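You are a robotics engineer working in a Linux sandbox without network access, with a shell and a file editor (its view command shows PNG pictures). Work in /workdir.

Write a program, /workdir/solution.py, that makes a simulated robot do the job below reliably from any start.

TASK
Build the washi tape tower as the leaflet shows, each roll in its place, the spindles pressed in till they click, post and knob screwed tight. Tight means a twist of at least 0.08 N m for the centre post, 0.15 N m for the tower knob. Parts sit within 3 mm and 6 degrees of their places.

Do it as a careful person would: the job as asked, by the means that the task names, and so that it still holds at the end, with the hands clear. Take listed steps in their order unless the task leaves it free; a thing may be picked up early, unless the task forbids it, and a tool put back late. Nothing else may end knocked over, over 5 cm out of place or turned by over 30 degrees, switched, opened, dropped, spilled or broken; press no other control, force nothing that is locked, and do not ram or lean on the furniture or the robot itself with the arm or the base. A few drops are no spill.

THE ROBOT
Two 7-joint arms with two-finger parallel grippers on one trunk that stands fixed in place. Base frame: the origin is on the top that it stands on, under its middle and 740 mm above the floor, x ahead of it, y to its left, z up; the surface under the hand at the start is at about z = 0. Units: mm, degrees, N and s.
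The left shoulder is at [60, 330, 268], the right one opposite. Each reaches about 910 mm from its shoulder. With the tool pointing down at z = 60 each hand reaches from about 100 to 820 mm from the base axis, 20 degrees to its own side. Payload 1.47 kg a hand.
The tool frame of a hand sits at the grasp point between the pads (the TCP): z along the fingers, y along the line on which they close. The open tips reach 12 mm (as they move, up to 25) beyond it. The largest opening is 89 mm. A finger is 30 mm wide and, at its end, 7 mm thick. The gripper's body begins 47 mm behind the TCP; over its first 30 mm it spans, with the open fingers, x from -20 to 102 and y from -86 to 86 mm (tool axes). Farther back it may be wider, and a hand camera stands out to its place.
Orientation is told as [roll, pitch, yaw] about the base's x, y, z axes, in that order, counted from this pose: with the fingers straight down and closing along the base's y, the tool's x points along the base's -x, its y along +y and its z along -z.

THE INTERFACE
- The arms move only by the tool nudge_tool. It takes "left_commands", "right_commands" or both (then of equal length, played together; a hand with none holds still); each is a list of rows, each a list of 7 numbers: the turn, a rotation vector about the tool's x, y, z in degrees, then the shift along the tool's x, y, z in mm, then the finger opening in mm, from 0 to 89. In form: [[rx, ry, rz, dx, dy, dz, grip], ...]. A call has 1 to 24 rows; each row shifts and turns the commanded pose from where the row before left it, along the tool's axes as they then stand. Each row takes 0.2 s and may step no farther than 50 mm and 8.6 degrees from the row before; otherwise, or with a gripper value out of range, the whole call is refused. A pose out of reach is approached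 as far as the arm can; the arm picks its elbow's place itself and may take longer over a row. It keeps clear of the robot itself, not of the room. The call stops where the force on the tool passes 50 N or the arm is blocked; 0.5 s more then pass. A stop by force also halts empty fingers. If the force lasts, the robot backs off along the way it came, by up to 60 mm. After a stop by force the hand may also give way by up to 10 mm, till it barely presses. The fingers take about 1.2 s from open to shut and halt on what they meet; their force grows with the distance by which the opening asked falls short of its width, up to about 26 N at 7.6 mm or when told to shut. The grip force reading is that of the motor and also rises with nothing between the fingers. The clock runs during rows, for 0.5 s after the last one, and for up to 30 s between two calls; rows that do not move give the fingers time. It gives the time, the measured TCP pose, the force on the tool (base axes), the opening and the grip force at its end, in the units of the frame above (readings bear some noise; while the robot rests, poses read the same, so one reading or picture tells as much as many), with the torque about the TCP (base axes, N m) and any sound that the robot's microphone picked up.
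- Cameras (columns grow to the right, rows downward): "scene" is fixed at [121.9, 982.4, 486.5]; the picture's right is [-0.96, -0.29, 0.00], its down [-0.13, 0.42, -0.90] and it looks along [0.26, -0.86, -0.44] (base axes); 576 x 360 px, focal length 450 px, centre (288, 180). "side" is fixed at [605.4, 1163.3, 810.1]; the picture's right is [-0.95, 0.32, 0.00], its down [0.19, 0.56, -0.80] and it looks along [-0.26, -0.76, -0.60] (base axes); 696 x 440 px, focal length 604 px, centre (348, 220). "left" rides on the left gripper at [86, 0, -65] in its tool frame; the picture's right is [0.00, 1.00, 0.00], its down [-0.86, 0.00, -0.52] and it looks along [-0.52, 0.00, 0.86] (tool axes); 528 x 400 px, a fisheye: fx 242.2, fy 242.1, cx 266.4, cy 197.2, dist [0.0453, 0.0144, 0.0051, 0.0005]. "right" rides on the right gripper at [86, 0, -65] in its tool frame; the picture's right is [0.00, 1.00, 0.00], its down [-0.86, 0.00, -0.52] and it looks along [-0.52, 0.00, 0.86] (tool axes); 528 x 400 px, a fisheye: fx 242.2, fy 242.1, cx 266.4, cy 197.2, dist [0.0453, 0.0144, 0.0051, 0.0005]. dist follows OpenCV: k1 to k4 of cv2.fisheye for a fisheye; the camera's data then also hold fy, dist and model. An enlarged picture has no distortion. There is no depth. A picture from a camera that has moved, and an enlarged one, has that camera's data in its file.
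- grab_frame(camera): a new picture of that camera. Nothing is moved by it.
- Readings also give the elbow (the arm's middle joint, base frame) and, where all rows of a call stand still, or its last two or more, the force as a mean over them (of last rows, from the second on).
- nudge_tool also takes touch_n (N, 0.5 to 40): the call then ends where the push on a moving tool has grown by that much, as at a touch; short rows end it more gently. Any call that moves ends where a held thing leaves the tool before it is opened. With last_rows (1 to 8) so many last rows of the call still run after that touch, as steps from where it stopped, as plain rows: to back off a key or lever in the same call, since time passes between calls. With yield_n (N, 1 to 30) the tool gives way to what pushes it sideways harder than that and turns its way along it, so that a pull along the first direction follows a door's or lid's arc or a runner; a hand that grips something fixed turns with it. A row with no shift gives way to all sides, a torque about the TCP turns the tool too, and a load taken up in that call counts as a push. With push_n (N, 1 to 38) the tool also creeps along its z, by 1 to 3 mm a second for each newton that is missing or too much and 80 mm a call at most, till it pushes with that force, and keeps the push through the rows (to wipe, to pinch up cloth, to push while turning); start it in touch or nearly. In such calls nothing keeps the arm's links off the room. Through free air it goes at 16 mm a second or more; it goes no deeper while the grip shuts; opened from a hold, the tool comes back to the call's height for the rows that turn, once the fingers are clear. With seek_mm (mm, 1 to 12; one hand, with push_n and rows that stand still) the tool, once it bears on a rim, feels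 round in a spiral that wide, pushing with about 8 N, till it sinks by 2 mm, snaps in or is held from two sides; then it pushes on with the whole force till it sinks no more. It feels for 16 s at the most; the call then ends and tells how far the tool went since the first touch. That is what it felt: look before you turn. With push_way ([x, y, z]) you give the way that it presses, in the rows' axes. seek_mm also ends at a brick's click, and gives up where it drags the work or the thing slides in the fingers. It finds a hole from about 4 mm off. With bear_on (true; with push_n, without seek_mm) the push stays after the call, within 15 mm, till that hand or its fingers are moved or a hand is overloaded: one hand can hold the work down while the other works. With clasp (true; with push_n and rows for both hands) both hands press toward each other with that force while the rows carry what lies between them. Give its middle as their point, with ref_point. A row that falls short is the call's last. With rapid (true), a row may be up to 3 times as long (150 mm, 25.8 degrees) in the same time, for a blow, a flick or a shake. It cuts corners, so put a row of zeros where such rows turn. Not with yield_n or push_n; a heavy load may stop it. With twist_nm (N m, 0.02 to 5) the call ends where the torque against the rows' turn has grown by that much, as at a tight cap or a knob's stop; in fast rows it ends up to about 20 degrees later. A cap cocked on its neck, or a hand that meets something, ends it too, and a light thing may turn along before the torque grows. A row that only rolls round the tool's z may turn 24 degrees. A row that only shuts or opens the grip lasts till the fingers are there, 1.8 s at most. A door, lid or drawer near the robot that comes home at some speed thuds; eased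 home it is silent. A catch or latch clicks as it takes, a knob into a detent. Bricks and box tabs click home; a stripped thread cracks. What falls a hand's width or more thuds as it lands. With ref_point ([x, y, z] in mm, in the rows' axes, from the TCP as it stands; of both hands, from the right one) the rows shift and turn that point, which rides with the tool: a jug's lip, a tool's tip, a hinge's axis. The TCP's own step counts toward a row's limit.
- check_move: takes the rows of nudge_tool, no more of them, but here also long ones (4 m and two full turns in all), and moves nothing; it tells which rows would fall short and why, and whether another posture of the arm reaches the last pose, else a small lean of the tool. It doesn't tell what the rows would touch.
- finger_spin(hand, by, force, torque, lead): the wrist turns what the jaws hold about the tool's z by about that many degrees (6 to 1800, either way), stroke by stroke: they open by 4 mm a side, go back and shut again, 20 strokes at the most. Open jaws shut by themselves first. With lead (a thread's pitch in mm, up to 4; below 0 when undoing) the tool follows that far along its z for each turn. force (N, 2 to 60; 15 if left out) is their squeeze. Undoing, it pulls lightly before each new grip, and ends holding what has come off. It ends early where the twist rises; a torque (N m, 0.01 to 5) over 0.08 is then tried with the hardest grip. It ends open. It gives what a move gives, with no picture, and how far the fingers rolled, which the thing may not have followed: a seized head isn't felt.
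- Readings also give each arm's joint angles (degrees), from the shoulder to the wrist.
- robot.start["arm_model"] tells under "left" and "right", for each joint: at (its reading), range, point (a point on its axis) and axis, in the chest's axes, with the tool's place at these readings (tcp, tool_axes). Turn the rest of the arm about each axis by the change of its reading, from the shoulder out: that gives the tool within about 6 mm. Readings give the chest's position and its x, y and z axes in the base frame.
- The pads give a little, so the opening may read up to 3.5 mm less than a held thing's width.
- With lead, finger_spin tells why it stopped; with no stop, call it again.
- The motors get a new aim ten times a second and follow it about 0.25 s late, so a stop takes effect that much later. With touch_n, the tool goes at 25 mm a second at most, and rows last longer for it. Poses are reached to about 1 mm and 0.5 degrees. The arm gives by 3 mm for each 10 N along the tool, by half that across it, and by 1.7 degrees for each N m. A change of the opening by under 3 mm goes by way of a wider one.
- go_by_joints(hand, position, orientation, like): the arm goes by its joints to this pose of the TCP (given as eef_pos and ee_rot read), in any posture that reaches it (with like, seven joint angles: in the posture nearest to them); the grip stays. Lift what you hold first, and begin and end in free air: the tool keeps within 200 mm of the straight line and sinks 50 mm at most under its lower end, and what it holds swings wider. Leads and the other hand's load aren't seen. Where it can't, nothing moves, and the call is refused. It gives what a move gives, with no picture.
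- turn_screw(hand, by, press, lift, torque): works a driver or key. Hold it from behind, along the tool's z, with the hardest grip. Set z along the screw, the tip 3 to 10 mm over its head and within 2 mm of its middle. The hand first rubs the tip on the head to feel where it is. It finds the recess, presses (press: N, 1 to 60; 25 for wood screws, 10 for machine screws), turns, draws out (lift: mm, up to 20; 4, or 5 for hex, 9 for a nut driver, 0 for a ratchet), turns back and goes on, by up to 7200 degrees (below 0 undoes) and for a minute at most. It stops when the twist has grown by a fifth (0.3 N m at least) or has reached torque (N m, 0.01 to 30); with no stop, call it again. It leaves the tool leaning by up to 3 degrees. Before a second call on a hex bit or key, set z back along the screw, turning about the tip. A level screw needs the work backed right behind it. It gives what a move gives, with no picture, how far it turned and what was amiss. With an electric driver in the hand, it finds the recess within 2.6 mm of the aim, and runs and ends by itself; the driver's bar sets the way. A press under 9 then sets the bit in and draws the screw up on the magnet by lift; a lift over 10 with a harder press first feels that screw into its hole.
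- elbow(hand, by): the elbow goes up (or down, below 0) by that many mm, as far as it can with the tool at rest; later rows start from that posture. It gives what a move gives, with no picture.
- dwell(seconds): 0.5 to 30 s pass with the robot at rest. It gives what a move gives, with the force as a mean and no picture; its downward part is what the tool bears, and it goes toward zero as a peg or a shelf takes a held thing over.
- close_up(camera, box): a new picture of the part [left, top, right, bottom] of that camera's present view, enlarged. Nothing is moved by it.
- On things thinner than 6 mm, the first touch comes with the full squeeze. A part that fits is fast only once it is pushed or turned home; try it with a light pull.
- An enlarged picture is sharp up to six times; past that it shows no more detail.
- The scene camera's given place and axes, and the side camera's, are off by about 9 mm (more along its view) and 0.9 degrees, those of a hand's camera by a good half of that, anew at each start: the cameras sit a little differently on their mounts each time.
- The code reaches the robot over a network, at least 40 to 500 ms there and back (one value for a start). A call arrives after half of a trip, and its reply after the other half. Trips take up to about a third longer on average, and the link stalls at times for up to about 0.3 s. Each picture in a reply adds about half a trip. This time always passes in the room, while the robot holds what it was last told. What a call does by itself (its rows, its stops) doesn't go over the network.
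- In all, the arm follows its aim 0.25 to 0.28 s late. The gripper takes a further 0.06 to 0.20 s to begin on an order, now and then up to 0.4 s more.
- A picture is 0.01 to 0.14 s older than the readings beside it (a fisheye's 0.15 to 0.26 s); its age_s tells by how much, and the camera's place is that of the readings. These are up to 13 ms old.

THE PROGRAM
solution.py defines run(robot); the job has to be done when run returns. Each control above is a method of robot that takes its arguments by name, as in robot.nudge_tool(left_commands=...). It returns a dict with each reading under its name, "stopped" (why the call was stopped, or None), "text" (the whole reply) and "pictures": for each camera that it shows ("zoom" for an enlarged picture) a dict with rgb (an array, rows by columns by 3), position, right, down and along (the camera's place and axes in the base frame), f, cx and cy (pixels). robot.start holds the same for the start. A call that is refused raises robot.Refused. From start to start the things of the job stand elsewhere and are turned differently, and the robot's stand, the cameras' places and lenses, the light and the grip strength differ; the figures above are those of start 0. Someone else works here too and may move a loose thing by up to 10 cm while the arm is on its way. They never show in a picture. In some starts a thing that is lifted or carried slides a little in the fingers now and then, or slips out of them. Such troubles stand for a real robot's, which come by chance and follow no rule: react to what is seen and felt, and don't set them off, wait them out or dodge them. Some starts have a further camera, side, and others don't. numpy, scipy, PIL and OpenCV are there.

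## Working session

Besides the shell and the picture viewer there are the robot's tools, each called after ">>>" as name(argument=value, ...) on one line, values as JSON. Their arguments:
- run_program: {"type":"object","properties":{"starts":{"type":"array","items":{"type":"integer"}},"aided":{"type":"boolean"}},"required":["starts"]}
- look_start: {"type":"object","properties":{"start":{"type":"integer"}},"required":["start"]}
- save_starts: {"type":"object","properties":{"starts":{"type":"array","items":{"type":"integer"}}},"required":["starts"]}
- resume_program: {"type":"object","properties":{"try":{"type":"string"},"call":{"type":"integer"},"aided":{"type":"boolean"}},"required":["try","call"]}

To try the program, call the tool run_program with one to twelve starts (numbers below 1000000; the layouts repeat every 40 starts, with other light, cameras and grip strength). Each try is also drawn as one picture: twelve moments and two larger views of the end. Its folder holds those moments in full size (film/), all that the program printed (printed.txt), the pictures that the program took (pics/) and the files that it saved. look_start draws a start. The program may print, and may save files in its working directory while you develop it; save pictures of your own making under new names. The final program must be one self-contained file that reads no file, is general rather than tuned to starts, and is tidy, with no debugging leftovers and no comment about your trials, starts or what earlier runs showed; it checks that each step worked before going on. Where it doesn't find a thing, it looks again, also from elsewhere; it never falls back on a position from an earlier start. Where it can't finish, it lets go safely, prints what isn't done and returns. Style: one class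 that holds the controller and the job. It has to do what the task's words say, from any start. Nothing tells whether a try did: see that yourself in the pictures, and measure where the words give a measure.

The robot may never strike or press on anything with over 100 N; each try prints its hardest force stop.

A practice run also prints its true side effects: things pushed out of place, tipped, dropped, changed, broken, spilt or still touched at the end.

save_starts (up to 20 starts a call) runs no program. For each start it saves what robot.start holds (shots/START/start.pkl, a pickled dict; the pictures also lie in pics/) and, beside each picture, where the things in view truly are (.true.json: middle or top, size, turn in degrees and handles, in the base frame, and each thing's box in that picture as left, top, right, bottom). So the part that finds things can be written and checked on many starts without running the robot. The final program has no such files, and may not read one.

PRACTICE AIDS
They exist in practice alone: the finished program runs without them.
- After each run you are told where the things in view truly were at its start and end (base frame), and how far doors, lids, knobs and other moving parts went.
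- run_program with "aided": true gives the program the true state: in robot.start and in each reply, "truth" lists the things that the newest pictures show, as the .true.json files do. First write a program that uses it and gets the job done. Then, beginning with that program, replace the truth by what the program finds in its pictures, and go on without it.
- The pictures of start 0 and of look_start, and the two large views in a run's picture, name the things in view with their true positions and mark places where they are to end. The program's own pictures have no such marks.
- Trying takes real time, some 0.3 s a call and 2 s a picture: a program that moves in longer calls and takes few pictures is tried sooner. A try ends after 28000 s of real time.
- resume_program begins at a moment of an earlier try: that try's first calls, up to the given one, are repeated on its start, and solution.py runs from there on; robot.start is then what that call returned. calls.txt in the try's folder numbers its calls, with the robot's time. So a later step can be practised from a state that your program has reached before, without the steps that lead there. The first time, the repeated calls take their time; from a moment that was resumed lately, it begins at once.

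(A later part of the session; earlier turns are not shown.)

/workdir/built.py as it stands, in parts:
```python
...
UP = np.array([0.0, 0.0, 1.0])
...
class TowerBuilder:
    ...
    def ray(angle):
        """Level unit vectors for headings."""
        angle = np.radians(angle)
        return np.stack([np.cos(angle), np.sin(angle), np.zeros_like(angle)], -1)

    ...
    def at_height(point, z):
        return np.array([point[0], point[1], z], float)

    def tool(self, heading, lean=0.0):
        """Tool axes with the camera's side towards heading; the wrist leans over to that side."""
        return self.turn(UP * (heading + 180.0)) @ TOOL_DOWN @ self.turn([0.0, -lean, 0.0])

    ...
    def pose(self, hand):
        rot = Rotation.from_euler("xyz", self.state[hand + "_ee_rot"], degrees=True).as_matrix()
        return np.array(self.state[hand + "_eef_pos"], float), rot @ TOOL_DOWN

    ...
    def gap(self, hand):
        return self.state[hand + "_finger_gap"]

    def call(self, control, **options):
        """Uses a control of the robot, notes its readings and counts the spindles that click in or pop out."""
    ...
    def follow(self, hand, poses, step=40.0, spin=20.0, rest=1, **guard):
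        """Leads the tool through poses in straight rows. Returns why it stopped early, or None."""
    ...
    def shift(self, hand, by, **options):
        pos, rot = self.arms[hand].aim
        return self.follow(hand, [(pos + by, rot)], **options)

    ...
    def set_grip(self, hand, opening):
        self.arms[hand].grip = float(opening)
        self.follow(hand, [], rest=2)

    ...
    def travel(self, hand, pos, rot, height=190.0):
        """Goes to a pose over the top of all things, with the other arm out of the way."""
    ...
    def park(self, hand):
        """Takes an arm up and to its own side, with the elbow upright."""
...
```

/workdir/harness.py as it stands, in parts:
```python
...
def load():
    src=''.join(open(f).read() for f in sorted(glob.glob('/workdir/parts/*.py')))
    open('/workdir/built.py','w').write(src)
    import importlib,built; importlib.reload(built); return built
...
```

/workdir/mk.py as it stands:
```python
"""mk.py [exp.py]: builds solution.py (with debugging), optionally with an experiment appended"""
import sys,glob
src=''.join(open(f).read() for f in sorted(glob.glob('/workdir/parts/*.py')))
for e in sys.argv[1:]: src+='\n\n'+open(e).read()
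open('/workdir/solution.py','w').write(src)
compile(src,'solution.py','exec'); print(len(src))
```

>>> run_program(starts=[0,17,12,10])

```text
start 0: the program ran to its end; ended at 118 s after 69 calls; force stops 0; side effects: none; picture: runs/029_start0/film.png
truly, at the start (base frame, mm): tape tower base middle [368.0, 117.0, 13.0], turned -85.0 degrees; three-armed plate middle [178.0, -109.0, 5.0], turned -83.0 degrees; maple washi roll middle [236.0, 106.0, 8.0], turned -20.0 degrees; striped washi roll middle [197.0, 172.0, 8.0], turned -91.0 degrees; daisy washi roll middle [376.0, 431.0, 8.0], turned 7.0 degrees; spotted washi roll middle [502.0, 482.0, 8.0], turned -114.0 degrees; fern washi roll middle [300.0, 246.0, 8.0], turned 179.0 degrees; striped washi roll middle [493.0, 197.0, 8.0], turned 85.0 degrees; starry washi roll middle [191.0, 263.0, 8.0], turned -119.0 degrees; spotted washi roll middle [180.0, 381.0, 8.0], turned 82.0 degrees; maple washi roll middle [100.0, 455.0, 15.0], turned -4.0 degrees; fern washi roll middle [302.0, 339.0, 8.0], turned 175.0 degrees; starry washi roll middle [379.0, 298.0, 8.0], turned -84.0 degrees; centre post middle [493.0, -18.0, 46.0], turned -97.0 degrees; tape spindle middle [328.0, -130.0, 41.0], turned 93.0 degrees; tape spindle middle [438.0, -246.0, 41.0], turned -15.0 degrees
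truly, at the end (base frame, mm): tape tower base middle [368.0, 117.0, 13.0], turned -85.0 degrees; three-armed plate middle [178.0, -109.0, 5.0], turned -83.0 degrees; maple washi roll middle [236.0, 106.0, 8.0], turned -20.0 degrees; striped washi roll middle [197.0, 172.0, 8.0], turned -91.0 degrees; daisy washi roll middle [376.0, 431.0, 8.0], turned 7.0 degrees; spotted washi roll middle [502.0, 482.0, 8.0], turned -114.0 degrees; fern washi roll middle [300.0, 246.0, 8.0], turned 179.0 degrees; striped washi roll middle [493.0, 197.0, 8.0], turned 85.0 degrees; starry washi roll middle [191.0, 263.0, 8.0], turned -119.0 degrees; spotted washi roll middle [180.0, 381.0, 8.0], turned 82.0 degrees; maple washi roll middle [100.0, 455.0, 15.0], turned -4.0 degrees; fern washi roll middle [302.0, 339.0, 8.0], turned 175.0 degrees; starry washi roll middle [379.0, 298.0, 8.0], turned -84.0 degrees; centre post middle [493.0, -18.0, 46.0], turned -97.0 degrees; tape spindle middle [328.0, -130.0, 41.0], turned 93.0 degrees; tape spindle middle [438.0, -246.0, 41.0], turned -15.0 degrees
right 115 0 33 coarse True fine ok miss [-0. -0.  0.] 0.3 None [-59 -14 -12 171  -4  56   3]
right 100 0 33 coarse True fine ok miss [-0.  0.  0.] 0.3 None [-60 -18 -12 174  -4  57   4]
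right 88 0 33 coarse False fine : row 3, 4, 5, 6, 7, 8, miss [ -1.   0. 143.] 0.3 None [-62 -49  -8 164  -3  97   6]
right 78 0 33 coarse False TOP FAIL [  89. -408.  190.] the right arm does not reach [  87. -403.  190.]
right 115 30 33 coarse True fine ok miss [ 0. -0.  1.] 0.2 None [-51 -16  -6 172 -12  56  -6]
right 100 30 33 coarse False fine : row 2, 3, 4, 5, 6, 7, miss [ -0.  -0. 149.] 0.3 None [ 11 -76 -52 159 -30 117  39]
right 88 30 33 coarse False TOP FAIL [  94. -424.  190.] the right arm does not reach [  90. -413.  190.]
right 78 30 33 coarse False TOP FAIL [  98. -427.  202.] the right arm does not reach [  87. -403.  190.]
right 115 0 25 coarse True fine ok miss [-0.  0. -0.] 0.1 None [-61 -25 -12 178  -6  53   4]
right 100 0 25 coarse True fine ok miss [ 1. -0.  1.] 0.1 None [-62 -30 -11 180  -7  55   5]
right 88 0 25 coarse False fine : row 12, 13, 14, 15, 1 miss [-1. -1. 74.] 0.1 None [-64 -54  -8 177  -5  82   5]
right 78 0 25 coarse False TOP FAIL [  90. -410.  191.] the right arm does not reach [  87. -403.  190.]

start 17: the program crashed; ended at 28 s after 15 calls; force stops 0; side effects: none; picture: runs/029_start17/film.png
truly, at the start (base frame, mm): tape tower base middle [401.0, 1.0, 13.0], turned -86.0 degrees; three-armed plate middle [143.0, -102.0, 5.0], turned -23.0 degrees; maple washi roll middle [539.0, 300.0, 8.0], turned -48.0 degrees; striped washi roll middle [229.0, 207.0, 8.0], turned 8.0 degrees; daisy washi roll middle [439.0, 233.0, 8.0], turned 136.0 degrees; spotted washi roll middle [420.0, 147.0, 8.0], turned -163.0 degrees; fern washi roll middle [352.0, 189.0, 8.0], turned -171.0 degrees; striped washi roll middle [142.0, 91.0, 8.0], turned -62.0 degrees; starry washi roll middle [393.0, 357.0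, 8.0], turned 33.0 degrees; spotted washi roll middle [116.0, 225.0, 8.0], turned 155.0 degrees; maple washi roll middle [263.0, 353.0, 15.0], turned -91.0 degrees; fern washi roll middle [360.0, 287.0, 8.0], turned -97.0 degrees; starry washi roll middle [267.0, 105.0, 8.0], turned 107.0 degrees; centre post middle [473.0, -150.0, 46.0], turned -86.0 degrees; tape spindle middle [511.0, 10.0, 41.0], turned -102.0 degrees; tape spindle middle [282.0, -49.0, 41.0], turned -144.0 degrees
truly, at the end (base frame, mm): tape tower base middle [401.0, 1.0, 13.0], turned -86.0 degrees; three-armed plate middle [143.0, -102.0, 5.0], turned -23.0 degrees; maple washi roll middle [539.0, 300.0, 8.0], turned -48.0 degrees; striped washi roll middle [229.0, 207.0, 8.0], turned 8.0 degrees; daisy washi roll middle [439.0, 233.0, 8.0], turned 136.0 degrees; spotted washi roll middle [420.0, 147.0, 8.0], turned -163.0 degrees; fern washi roll middle [352.0, 189.0, 8.0], turned -171.0 degrees; striped washi roll middle [142.0, 91.0, 8.0], turned -62.0 degrees; starry washi roll middle [393.0, 357.0, 8.0], turned 33.0 degrees; spotted washi roll middle [116.0, 225.0, 8.0], turned 155.0 degrees; maple washi roll middle [263.0, 353.0, 15.0], turned -91.0 degrees; fern washi roll middle [360.0, 287.0, 8.0], turned -97.0 degrees; starry washi roll middle [267.0, 105.0, 8.0], turned 107.0 degrees; centre post middle [473.0, -150.0, 46.0], turned -86.0 degrees; tape spindle middle [511.0, 10.0, 41.0], turned -102.0 degrees; tape spindle middle [282.0, -49.0, 41.0], turned -144.0 degrees
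right 100 150 -55 coarse True fine : row 3, 4, 5, 6, 7, 8, miss [ -0.   0. 146.] 0.1 None [  -9  -90  -79  151  -27  115 -102]
Traceback (most recent call last):
  File "solution.py", line 1792, in run
    Experiment(robot).build()
    ~~~~~~~~~~~~~~~~~~~~~~~^^
  File "solution.py", line 1788, in build
    self.test(*test)
    ~~~~~~~~~^^^^^^^
  File "solution.py", line 1760, in test
    coarse = self.reachable(hand, pos, rot)
  File "solution.py", line 358, in reachable
    self.park(hand)
    ~~~~~~~~~^^^^^^
  File "solution.py", line 372, in park
    self.arrive(hand, self.way_to(hand, *place, 330.0))
    ~~~~~~~~~~~^^^^^^^^^^^^^^^^^^^^^^^^^^^^^^^^^^^^^^^^
  File "solution.py", line 267, in arrive
    raise RuntimeError(f"the {hand} arm does not reach {pos.round()}")
RuntimeError: the right arm does not reach [ 266. -575.  330.]

start 12: the program ran to its end; ended at 93 s after 69 calls; force stops 0; side effects: none; picture: runs/029_start12/film.png
truly, at the start (base frame, mm): tape tower base middle [403.0, 285.0, 13.0], turned -176.0 degrees; three-armed plate middle [108.0, 130.0, 5.0], turned 100.0 degrees; maple washi roll middle [144.0, 450.0, 8.0], turned -37.0 degrees; striped washi roll middle [356.0, 39.0, 8.0], turned 125.0 degrees; daisy washi roll middle [235.0, 581.0, 8.0], turned 127.0 degrees; spotted washi roll middle [152.0, 262.0, 8.0], turned -84.0 degrees; fern washi roll middle [452.0, 460.0, 8.0], turned -55.0 degrees; striped washi roll middle [251.0, 304.0, 8.0], turned 48.0 degrees; starry washi roll middle [350.0, 570.0, 8.0], turned 25.0 degrees; spotted washi roll middle [159.0, 335.0, 8.0], turned -153.0 degrees; maple washi roll middle [357.0, 444.0, 15.0], turned 176.0 degrees; fern washi roll middle [260.0, 395.0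, 8.0], turned -93.0 degrees; starry washi roll middle [595.0, 492.0, 8.0], turned -14.0 degrees; centre post middle [460.0, 144.0, 46.0], turned -73.0 degrees; tape spindle middle [422.0, 12.0, 41.0], turned 75.0 degrees; tape spindle middle [248.0, 215.0, 41.0], turned 122.0 degrees
truly, at the end (base frame, mm): tape tower base middle [403.0, 285.0, 13.0], turned -176.0 degrees; three-armed plate middle [108.0, 130.0, 5.0], turned 100.0 degrees; maple washi roll middle [144.0, 450.0, 8.0], turned -37.0 degrees; striped washi roll middle [356.0, 39.0, 8.0], turned 125.0 degrees; daisy washi roll middle [235.0, 581.0, 8.0], turned 127.0 degrees; spotted washi roll middle [152.0, 262.0, 8.0], turned -84.0 degrees; fern washi roll middle [452.0, 460.0, 8.0], turned -55.0 degrees; striped washi roll middle [251.0, 304.0, 8.0], turned 48.0 degrees; starry washi roll middle [350.0, 570.0, 8.0], turned 25.0 degrees; spotted washi roll middle [159.0, 335.0, 8.0], turned -153.0 degrees; maple washi roll middle [357.0, 444.0, 15.0], turned 176.0 degrees; fern washi roll middle [260.0, 395.0, 8.0], turned -93.0 degrees; starry washi roll middle [595.0, 492.0, 8.0], turned -14.0 degrees; centre post middle [460.0, 144.0, 46.0], turned -73.0 degrees; tape spindle middle [422.0, 12.0, 41.0], turned 75.0 degrees; tape spindle middle [248.0, 215.0, 41.0], turned 122.0 degrees
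right 105 0 33 coarse True fine ok miss [ 1.  1. -0.] 0.1 None [-61 -29 -10 172  -4  70   4]
right 90 0 33 coarse False fine : row 16, 17, 18, 19, 2 miss [ 3. -1. 27.] 0.4 None [-61 -37  -9 171  -4  79   5]
right 78 0 33 coarse False TOP FAIL [  88. -408.  190.] the right arm does not reach [  87. -403.  190.]
right 105 0 45 coarse True fine ok miss [-0. -0. -1.] 0.3 None [-58 -11 -12 163  -2  72   2]
right 90 0 45 coarse False fine : row 4, 7, 8, 9, 15, 1 miss [ 1.  1. 46.] 0.2 None [  11 -116  -82  154  -42  135   84]
right 78 0 45 coarse False TOP FAIL [  92. -414.  116.] the right arm does not reach [  87. -403.  190.]
right 105 0 40 coarse True fine ok miss [1. 2. 1.] 0.2 None [-59 -12 -11 167  -2  64   2]
right 90 0 40 coarse False fine : row 13, 14, 15, 16, 1 miss [ -0.   0. 119.] 0.4 None [-61 -38  -9 162  -3  95   5]
right 78 0 40 coarse False TOP FAIL [  89. -410.  191.] the right arm does not reach [  87. -403.  190.]
right 105 -30 33 coarse True fine ok miss [-0. -0. -1.] 0.3 None [-63 -33 -27 173  -6  69  21]
right 90 -30 33 coarse False TOP FAIL [  96. -427.  191.] the right arm does not reach [  91. -415.  190.]
right 78 -30 33 coarse False TOP FAIL [  99. -427.  200.] the right arm does not reach [  87. -403.  190.]

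start 10: the program ran to its end; ended at 213 s after 67 calls; force stops 0; side effects: none; picture: runs/029_start10/film.png
truly, at the start (base frame, mm): tape tower base middle [408.0, 294.0, 13.0], turned -88.0 degrees; three-armed plate middle [193.0, 153.0, 5.0], turned 121.0 degrees; maple washi roll middle [314.0, 448.0, 8.0], turned 170.0 degrees; striped washi roll middle [377.0, 625.0, 8.0], turned -29.0 degrees; daisy washi roll middle [224.0, 625.0, 8.0], turned 66.0 degrees; spotted washi roll middle [166.0, 515.0, 8.0], turned -63.0 degrees; fern washi roll middle [465.0, 451.0, 8.0], turned -96.0 degrees; striped washi roll middle [445.0, 630.0, 8.0], turned 90.0 degrees; starry washi roll middle [576.0, 630.0, 8.0], turned 38.0 degrees; spotted washi roll middle [333.0, 548.0, 8.0], turned -64.0 degrees; maple washi roll middle [83.0, 614.0, 15.0], turned 47.0 degrees; fern washi roll middle [395.0, 451.0, 8.0], turned -9.0 degrees; starry washi roll middle [233.0, 280.0, 8.0], turned 124.0 degrees; centre post middle [351.0, 112.0, 46.0], turned -123.0 degrees; tape spindle middle [283.0, 369.0, 41.0], turned 112.0 degrees; tape spindle middle [167.0, 429.0, 41.0], turned -156.0 degrees
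truly, at the end (base frame, mm): tape tower base middle [408.0, 294.0, 13.0], turned -88.0 degrees; three-armed plate middle [193.0, 153.0, 5.0], turned 121.0 degrees; maple washi roll middle [314.0, 448.0, 8.0], turned 170.0 degrees; striped washi roll middle [377.0, 625.0, 8.0], turned -29.0 degrees; daisy washi roll middle [224.0, 625.0, 8.0], turned 66.0 degrees; spotted washi roll middle [166.0, 515.0, 8.0], turned -63.0 degrees; fern washi roll middle [465.0, 451.0, 8.0], turned -96.0 degrees; striped washi roll middle [445.0, 630.0, 8.0], turned 90.0 degrees; starry washi roll middle [576.0, 630.0, 8.0], turned 38.0 degrees; spotted washi roll middle [333.0, 548.0, 8.0], turned -64.0 degrees; maple washi roll middle [83.0, 614.0, 15.0], turned 47.0 degrees; fern washi roll middle [395.0, 451.0, 8.0], turned -9.0 degrees; starry washi roll middle [233.0, 280.0, 8.0], turned 124.0 degrees; centre post middle [351.0, 112.0, 46.0], turned -123.0 degrees; tape spindle middle [283.0, 369.0, 41.0], turned 112.0 degrees; tape spindle middle [167.0, 429.0, 41.0], turned -156.0 degrees
left 100 0 33 coarse False TOP FAIL [ 176. -305.  192.] the left arm does not reach [ 158. -313.  190.]
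left 88 0 33 coarse False TOP FAIL [ 177. -302.  193.] the left arm does not reach [ 147. -315.  190.]
left 78 0 33 coarse False TOP FAIL [ 177. -300.  194.] the left arm does not reach [ 137. -316.  190.]
left 100 45 33 coarse False TOP FAIL [ 206. -294.  196.] the left arm does not reach [ 158. -313.  190.]
left 88 45 33 coarse False TOP FAIL [ 205. -291.  197.] the left arm does not reach [ 147. -315.  190.]
left 78 45 33 coarse False TOP FAIL [ 205. -288.  196.] the left arm does not reach [ 137. -316.  190.]
left 100 0 15 coarse False TOP FAIL [ 211. -290.  194.] the left arm does not reach [ 158. -313.  190.]
left 88 0 15 coarse False TOP FAIL [ 210. -288.  196.] the left arm does not reach [ 147. -315.  190.]
left 78 0 15 coarse False TOP FAIL [ 210. -286.  197.] the left arm does not reach [ 137. -316.  190.]
left 100 -140 -45 coarse False TOP FAIL [ 200. -295.  195.] the left arm does not reach [ 158. -313.  190.]
left 88 -140 -45 coarse False TOP FAIL [ 200. -293.  195.] the left arm does not reach [ 147. -315.  190.]
left 78 -140 -45 coarse False TOP FAIL [ 200. -290.  196.] the left arm does not reach [ 137. -316.  190.]
```

```bash
cd /workdir && cat > exp11.py <<'EOF'
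import re
class Experiment(TowerBuilder):
    def build(self):
        self.leaflet = 600.0
        self.park("right")
        self.park("left")
        which = int(np.abs(np.array([350, 438]) - self.robot.start["left_eef_pos"][0]).argmin())
        hand, shoulder, azimuth = "right", self.arms["right"].shoulder, (-70, -10)[which]
        for offset, lean in ((0, 25), (0, 33), (15, 33), (-15, 33), (30, 33), (-30, 33), (0, 45)):
            rot = self.tool(azimuth + offset, lean)
            if which:
                self.travel(hand, np.array([450.0, 0.0, 200.0]), self.tool(40))
            else:
                self.park(hand)
            self.travel(hand, self.at_height(shoulder + 160 * self.ray(azimuth), 190.0), rot)
            out = []
            for z in (32, 50, 70, 90, 110, 130, 160, 190):
                rows = [[0.0, 0.0, 0.0, *map(float, rot.T @ ((z - 190.0) / 2.0 * UP - 15 * self.ray(azimuth))), 62.0]] * 2
                rows += [[0.0, 0.0, 0.0, *map(float, rot.T @ (-3.0 * self.ray(azimuth))), 62.0]] * 22
                text = self.call("check_move", **{hand + "_commands": rows})["text"]
                m = re.search(r"row (\d+)", text)
                out.append(130 - 3 * (int(m[1]) - 3) if m else 64)
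            print(offset, lean, out, np.round(self.state[hand + "_joint angles"]).astype(int))


def run(robot):
    Experiment(robot).build()
EOF
python3 mk.py exp11.py
```

```text
96353
```

>>> run_program(starts=[0,12])

```text
start 0: the program ran to its end; ended at 93 s after 79 calls; force stops 0; side effects: none; picture: runs/030_start0/film.png
truly, at the start (base frame, mm): tape tower base middle [368.0, 117.0, 13.0], turned -85.0 degrees; three-armed plate middle [178.0, -109.0, 5.0], turned -83.0 degrees; maple washi roll middle [236.0, 106.0, 8.0], turned -20.0 degrees; striped washi roll middle [197.0, 172.0, 8.0], turned -91.0 degrees; daisy washi roll middle [376.0, 431.0, 8.0], turned 7.0 degrees; spotted washi roll middle [502.0, 482.0, 8.0], turned -114.0 degrees; fern washi roll middle [300.0, 246.0, 8.0], turned 179.0 degrees; striped washi roll middle [493.0, 197.0, 8.0], turned 85.0 degrees; starry washi roll middle [191.0, 263.0, 8.0], turned -119.0 degrees; spotted washi roll middle [180.0, 381.0, 8.0], turned 82.0 degrees; maple washi roll middle [100.0, 455.0, 15.0], turned -4.0 degrees; fern washi roll middle [302.0, 339.0, 8.0], turned 175.0 degrees; starry washi roll middle [379.0, 298.0, 8.0], turned -84.0 degrees; centre post middle [493.0, -18.0, 46.0], turned -97.0 degrees; tape spindle middle [328.0, -130.0, 41.0], turned 93.0 degrees; tape spindle middle [438.0, -246.0, 41.0], turned -15.0 degrees
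truly, at the end (base frame, mm): tape tower base middle [368.0, 117.0, 13.0], turned -85.0 degrees; three-armed plate middle [178.0, -109.0, 5.0], turned -83.0 degrees; maple washi roll middle [236.0, 106.0, 8.0], turned -20.0 degrees; striped washi roll middle [197.0, 172.0, 8.0], turned -91.0 degrees; daisy washi roll middle [376.0, 431.0, 8.0], turned 7.0 degrees; spotted washi roll middle [502.0, 482.0, 8.0], turned -114.0 degrees; fern washi roll middle [300.0, 246.0, 8.0], turned 179.0 degrees; striped washi roll middle [493.0, 197.0, 8.0], turned 85.0 degrees; starry washi roll middle [191.0, 263.0, 8.0], turned -119.0 degrees; spotted washi roll middle [180.0, 381.0, 8.0], turned 82.0 degrees; maple washi roll middle [100.0, 455.0, 15.0], turned -4.0 degrees; fern washi roll middle [302.0, 339.0, 8.0], turned 175.0 degrees; starry washi roll middle [379.0, 298.0, 8.0], turned -84.0 degrees; centre post middle [493.0, -18.0, 46.0], turned -97.0 degrees; tape spindle middle [328.0, -130.0, 41.0], turned 93.0 degrees; tape spindle middle [438.0, -246.0, 41.0], turned -15.0 degrees
0 25 [82, 85, 85, 85, 79, 70, 88, 79] [-62 -40  -8 156  -4  89   5]
0 33 [82, 85, 85, 85, 70, 70, 70, 70] [-60 -31 -10 151  -3  92   4]
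15 33 [94, 97, 97, 97, 88, 88, 88, 79] [-57 -31  -6 152  -6  92  -4]
-15 33 [82, 85, 85, 85, 70, 70, 70, 70] [-63 -32 -13 152   0  92  13]
30 33 [109, 112, 112, 112, 103, 103, 103, 97] [-52 -33  -4 153 -10  92 -12]
-30 33 [94, 97, 97, 97, 94, 94, 94, 94] [-68 -34 -15 153   4  91  21]
0 45 [85, 85, 85, 82, 70, 70, 70, 64] [-58 -18 -11 145  -2  98   3]

start 12: the program ran to its end; ended at 94 s after 87 calls; force stops 0; side effects: none; picture: runs/030_start12/film.png
truly, at the start (base frame, mm): tape tower base middle [403.0, 285.0, 13.0], turned -176.0 degrees; three-armed plate middle [108.0, 130.0, 5.0], turned 100.0 degrees; maple washi roll middle [144.0, 450.0, 8.0], turned -37.0 degrees; striped washi roll middle [356.0, 39.0, 8.0], turned 125.0 degrees; daisy washi roll middle [235.0, 581.0, 8.0], turned 127.0 degrees; spotted washi roll middle [152.0, 262.0, 8.0], turned -84.0 degrees; fern washi roll middle [452.0, 460.0, 8.0], turned -55.0 degrees; striped washi roll middle [251.0, 304.0, 8.0], turned 48.0 degrees; starry washi roll middle [350.0, 570.0, 8.0], turned 25.0 degrees; spotted washi roll middle [159.0, 335.0, 8.0], turned -153.0 degrees; maple washi roll middle [357.0, 444.0, 15.0], turned 176.0 degrees; fern washi roll middle [260.0, 395.0, 8.0], turned -93.0 degrees; starry washi roll middle [595.0, 492.0, 8.0], turned -14.0 degrees; centre post middle [460.0, 144.0, 46.0], turned -73.0 degrees; tape spindle middle [422.0, 12.0, 41.0], turned 75.0 degrees; tape spindle middle [248.0, 215.0, 41.0], turned 122.0 degrees
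truly, at the end (base frame, mm): tape tower base middle [403.0, 285.0, 13.0], turned -176.0 degrees; three-armed plate middle [108.0, 130.0, 5.0], turned 100.0 degrees; maple washi roll middle [144.0, 450.0, 8.0], turned -37.0 degrees; striped washi roll middle [356.0, 39.0, 8.0], turned 125.0 degrees; daisy washi roll middle [235.0, 581.0, 8.0], turned 127.0 degrees; spotted washi roll middle [152.0, 262.0, 8.0], turned -84.0 degrees; fern washi roll middle [452.0, 460.0, 8.0], turned -55.0 degrees; striped washi roll middle [251.0, 304.0, 8.0], turned 48.0 degrees; starry washi roll middle [350.0, 570.0, 8.0], turned 25.0 degrees; spotted washi roll middle [159.0, 335.0, 8.0], turned -153.0 degrees; maple washi roll middle [357.0, 444.0, 15.0], turned 176.0 degrees; fern washi roll middle [260.0, 395.0, 8.0], turned -93.0 degrees; starry washi roll middle [595.0, 492.0, 8.0], turned -14.0 degrees; centre post middle [460.0, 144.0, 46.0], turned -73.0 degrees; tape spindle middle [422.0, 12.0, 41.0], turned 75.0 degrees; tape spindle middle [248.0, 215.0, 41.0], turned 122.0 degrees
0 25 [94, 88, 85, 85, 73, 73, 73, 73] [-30 -42  18 155   8  90 -11]
0 33 [85, 88, 88, 88, 70, 70, 70, 64] [-32 -32  20 151   6  92 -10]
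15 33 [100, 103, 103, 103, 88, 88, 88, 73] [-29 -34  24 152   4  92 -19]
-15 33 [97, 100, 100, 100, 91, 91, 88, 73] [-38 -33  19 151  10  94  -2]
30 33 [115, 118, 118, 118, 103, 103, 103, 94] [-27 -37  28 153   1  91 -29]
-30 33 [109, 112, 112, 112, 103, 103, 103, 94] [-45 -35  19 153  15  94   4]
0 45 [82, 82, 82, 82, 73, 73, 73, 64] [-43 -21  31 145   5  98  -9]
```

```bash
cd /workdir && python3 - <<'EOF'
import pickle,numpy as np
for s in (0,12,14,21,4,6,9,18):
    st=pickle.load(open(f'shots/{s}/start.pkl','rb'))
    print(s,st['chest position'],st['chest axes'][0],st['arm_model']['left']['point'][0],st['arm_model']['right']['point'][0])
EOF
awk '$1==585 || $1==671 || $1==584' runs/028_start14/log.txt | grep check | cut -c1-130 | sort | uniq -c; grep -E " (69[0-9])\." runs/028_start14/calls.txt; tail -12 runs/029_start12/log.txt | cut -c1-400; grep -c . runs/028_start14/printed.txt
```

```text
0 [0.2, -0.0, 268.0] [1.0, 0.0004, 0.0] [60.0, 330.0, 0.0] [60.0, -330.0, 0.0]
12 [-0.1, -0.0, 268.0] [1.0, 0.0, 0.0] [60.0, 330.0, 0.0] [60.0, -330.0, 0.0]
14 [0.0, 0.1, 268.1] [1.0, 0.0, 0.0] [60.0, 330.0, 0.0] [60.0, -330.0, 0.0]
21 [-0.1, -0.2, 268.1] [1.0, 0.0004, 0.0] [60.0, 330.0, 0.0] [60.0, -330.0, 0.0]
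4 [0.0, 0.1, 267.8] [1.0, 0.0, 0.0] [60.0, 330.0, 0.0] [60.0, -330.0, 0.0]
6 [-0.1, -0.1, 267.9] [1.0, 0.0, 0.0] [60.0, 330.0, 0.0] [60.0, -330.0, 0.0]
9 [0.0, -0.2, 267.9] [1.0, 0.0, 0.0] [60.0, 330.0, 0.0] [60.0, -330.0, 0.0]
18 [-0.1, -0.0, 268.0] [1.0, 0.0, 0.0] [60.0, 330.0, 0.0] [60.0, -330.0, 0.0]
      6 585 check right [163.81 -332.77 74.03] right hand would fall short: row 18 (row 18: the arm would meet the robot's body; short by 
      6 585 check right [164.26 -337.58 74.24] right hand would fall short: row 18 (row 18: the arm would meet the robot's body; short by 
      6 585 check right [165.34 -329.37 74.24] right hand would fall short: row 18 (row 18: the arm would meet the robot's body; short by 
      6 585 check right [165.34 -336.17 74.24] right hand would fall short: row 18 (row 18: the arm would meet the robot's body; short by 
      6 585 check right [166.02 -331.01 74.24] right hand would fall short: row 18 (row 18: the arm would meet the robot's body; short by 
      6 585 check right [166.02 -334.53 74.24] right hand would fall short: row 18 (row 18: the arm would meet the robot's body; short by 
      6 585 check right [166.25 -332.77 74.24] right hand would fall short: row 18 (row 18: the arm would meet the robot's body; short by 
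370 690.0 s nudge_tool
371 690.4 s close_up
372 692.4 s nudge_tool
373 694.3 s nudge_tool
374 696.0 s nudge_tool
375 697.1 s nudge_tool
376 698.2 s nudge_tool
377 699.5 s nudge_tool
right_finger_gap: 62.5
right_grasp_force: 0.1
right_joint angles: [-60.8, -37.6, -8.8, 161.9, -3.0, 95.4, 4.6]
right_elbow: [-11.6, -213.9, 531.7]
right hand out of reach, approached as far as the arm can: row 2 (row 2: the arm would meet the robot's body; short by 4.0 mm and 0.0 degrees)
right joints allow a turn about the tool's z of: [10.0, 0.0]
chest position: [-0.1, -0.0, 268.0]
chest axes: [[1.0, 0.0, 0.0], [0.0, 1.0, 0.0], [0.0, 0.0, 1.0]]
62 check right [86.68 -403.30 45.00] right hand would fall short: row 3, 4, 5 (row 3: the arm would meet the robot's body; short by 8.0 mm and 0.0 degrees; no clear posture reaches the last pose from here)
72   joints [-64.40 -49.90 -20.50 160.90 -1.70 97.50 26.70]
78 check right [90.78 -414.57 74.00] right hand would fall short: row 3, 4, 5 (row 3: the arm would meet the robot's body; short by 14.0 mm and 0.0 degrees; no clear posture reaches the last pose from here; it does with the tool turned by [4.0, 25.0, 16.0] degrees about the base axes)
86 check right [86.68 -403.30 74.00] right hand would fall short: row 11, 12, 13 (row 11: the arm would meet the robot's body; short by 28.0 mm and 5.0 degrees; no clear posture reaches the last pose from here)
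10
```

View /workdir/runs/028_start14/film.png

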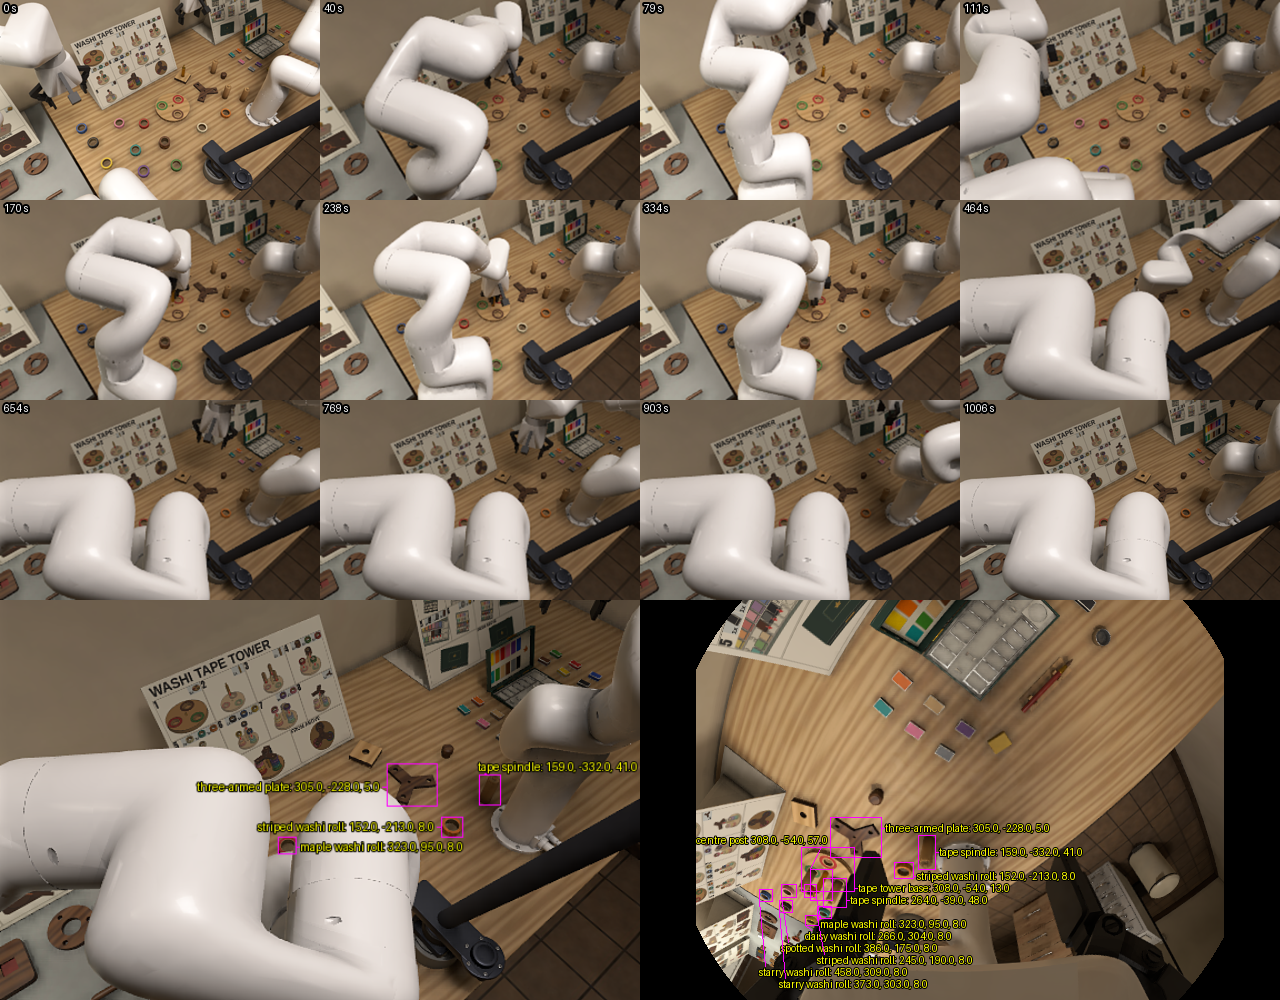

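```bash
cd /workdir && cat > exp11.py <<'EOF'
import re
class Experiment(TowerBuilder):
    def build(self):
        self.leaflet = 600.0
        self.park("right")
        self.park("left")
        hand, shoulder, azimuth = "right", self.arms["right"].shoulder, 0
        for grip, lean in ((26, 33), (36, 33), (46, 33), (52, 33), (62, 33), (75, 33), (89, 33), (46, 25), (75, 25), (46, 45), (75, 45)):
            rot = self.tool(azimuth, lean)
            self.arms[hand].grip = grip
            self.travel(hand, self.at_height(shoulder + 160 * self.ray(azimuth), 190.0), rot)
            self.set_grip(hand, grip)
            out = []
            for z, g in ((32, grip), (50, grip), (74, grip), (90, grip), (110, grip), (130, grip), (160, grip), (190, grip), (74, 89), (74, 26)):
                rows = [[0.0, 0.0, 0.0, *map(float, rot.T @ ((z - 190.0) / 2.0 * UP - 15 * self.ray(azimuth))), g]] * 2
                rows += [[0.0, 0.0, 0.0, *map(float, rot.T @ (-3.0 * self.ray(azimuth))), g]] * 22
                text = self.call("check_move", **{hand + "_commands": rows})["text"]
                m = re.search(r"row (\d+)", text)
                out.append(130 - 3 * (int(m[1]) - 3) if m else 64)
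            print(grip, lean, out, np.round(self.state[hand + "_joint angles"]).astype(int))
        for r, z, w in ((104, 74, 26), (92, 74, 26), (92, 32, 42)):
            rot = self.tool(azimuth, 33)
            self.arms[hand].grip = 75
            self.travel(hand, self.at_height(shoulder + r * self.ray(azimuth), 190.0), rot)
            self.follow(hand, [(self.at_height(shoulder + r * self.ray(azimuth), z), rot)], step=10, rest=3)
            print("down", r, z, self.pose(hand)[0])
            self.set_grip(hand, w)
            print("shut", self.pose(hand)[0], self.gap(hand))
            self.shift(hand, 20 * UP, step=7, rest=3)
            print("lift", self.pose(hand)[0], self.state["stopped"])
            self.shift(hand, 80 * UP, rest=3)
            print("lift", self.pose(hand)[0], self.state["stopped"])
            self.arms[hand].aim = self.pose(hand)
            self.shift(hand, np.array([40.0, 0, 10]), rest=3)


def run(robot):
    Experiment(robot).build()
EOF
python3 mk.py exp11.py
```

```text
97122
```

>>> run_program(starts=[12])

```text
start 12: the program ran to its end; ended at 97 s after 155 calls; force stops 0; side effects: none; picture: runs/031_start12/film.png
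truly, at the start (base frame, mm): tape tower base middle [403.0, 285.0, 13.0], turned -176.0 degrees; three-armed plate middle [108.0, 130.0, 5.0], turned 100.0 degrees; maple washi roll middle [144.0, 450.0, 8.0], turned -37.0 degrees; striped washi roll middle [356.0, 39.0, 8.0], turned 125.0 degrees; daisy washi roll middle [235.0, 581.0, 8.0], turned 127.0 degrees; spotted washi roll middle [152.0, 262.0, 8.0], turned -84.0 degrees; fern washi roll middle [452.0, 460.0, 8.0], turned -55.0 degrees; striped washi roll middle [251.0, 304.0, 8.0], turned 48.0 degrees; starry washi roll middle [350.0, 570.0, 8.0], turned 25.0 degrees; spotted washi roll middle [159.0, 335.0, 8.0], turned -153.0 degrees; maple washi roll middle [357.0, 444.0, 15.0], turned 176.0 degrees; fern washi roll middle [260.0, 395.0, 8.0], turned -93.0 degrees; starry washi roll middle [595.0, 492.0, 8.0], turned -14.0 degrees; centre post middle [460.0, 144.0, 46.0], turned -73.0 degrees; tape spindle middle [422.0, 12.0, 41.0], turned 75.0 degrees; tape spindle middle [248.0, 215.0, 41.0], turned 122.0 degrees
truly, at the end (base frame, mm): tape tower base middle [403.0, 285.0, 13.0], turned -176.0 degrees; three-armed plate middle [108.0, 130.0, 5.0], turned 100.0 degrees; maple washi roll middle [144.0, 450.0, 8.0], turned -37.0 degrees; striped washi roll middle [356.0, 39.0, 8.0], turned 125.0 degrees; daisy washi roll middle [235.0, 581.0, 8.0], turned 127.0 degrees; spotted washi roll middle [152.0, 262.0, 8.0], turned -84.0 degrees; fern washi roll middle [452.0, 460.0, 8.0], turned -55.0 degrees; striped washi roll middle [251.0, 304.0, 8.0], turned 48.0 degrees; starry washi roll middle [350.0, 570.0, 8.0], turned 25.0 degrees; spotted washi roll middle [159.0, 335.0, 8.0], turned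 -153.0 degrees; maple washi roll middle [357.0, 444.0, 15.0], turned 176.0 degrees; fern washi roll middle [260.0, 395.0, 8.0], turned -93.0 degrees; starry washi roll middle [595.0, 492.0, 8.0], turned -14.0 degrees; centre post middle [460.0, 144.0, 46.0], turned -73.0 degrees; tape spindle middle [422.0, 12.0, 41.0], turned 75.0 degrees; tape spindle middle [248.0, 215.0, 41.0], turned 122.0 degrees
26 33 [100, 109, 109, 109, 94, 94, 94, 91, 109, 109] [-25 -33  23 151   8  93 -11]
36 33 [97, 106, 106, 106, 94, 94, 94, 88, 106, 106] [-25 -33  23 151   7  93 -10]
46 33 [97, 103, 103, 103, 94, 94, 94, 88, 103, 103] [-25 -33  23 151   7  93 -10]
52 33 [94, 103, 103, 103, 91, 91, 91, 88, 103, 103] [-25 -33  23 151   7  93 -10]
62 33 [94, 100, 100, 100, 88, 88, 88, 73, 100, 100] [-25 -33  23 151   7  93 -10]
75 33 [88, 94, 94, 94, 73, 73, 73, 73, 94, 94] [-25 -33  23 151   7  93 -10]
89 33 [82, 85, 85, 85, 73, 73, 73, 70, 85, 85] [-25 -33  23 151   7  93 -10]
46 25 [94, 103, 103, 103, 91, 91, 91, 82, 103, 103] [-23 -42  20 155   9  90 -12]
75 25 [88, 94, 94, 94, 82, 82, 82, 73, 94, 94] [-23 -42  20 155   9  90 -12]
46 45 [100, 106, 106, 106, 94, 94, 94, 91, 106, 106] [-26 -20  25 145   4  98  -7]
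75 45 [94, 94, 94, 94, 73, 73, 73, 73, 94, 94] [-26 -20  25 145   4  98  -7]
down 104 74 [ 164.8 -330.1   73.9]
shut [ 165.1 -330.1   74. ] 26.0
lift [ 164.8 -329.2   93.7] None
lift [ 164.1 -330.3  173.3] None
down 92 74 [ 153.6 -331.3   96.7]
shut [ 159.8 -330.3  102.4] 27.5
lift [ 153.2 -332.3  115.9] None
lift [ 153.4 -331.   160.9] None
down 92 32 [ 149.8 -331.6   99.1]
shut [ 154.5 -330.9  102.7] 43.7
lift [ 150.9 -331.   119.1] None
lift [ 152.2 -330.8  198. ] None
```

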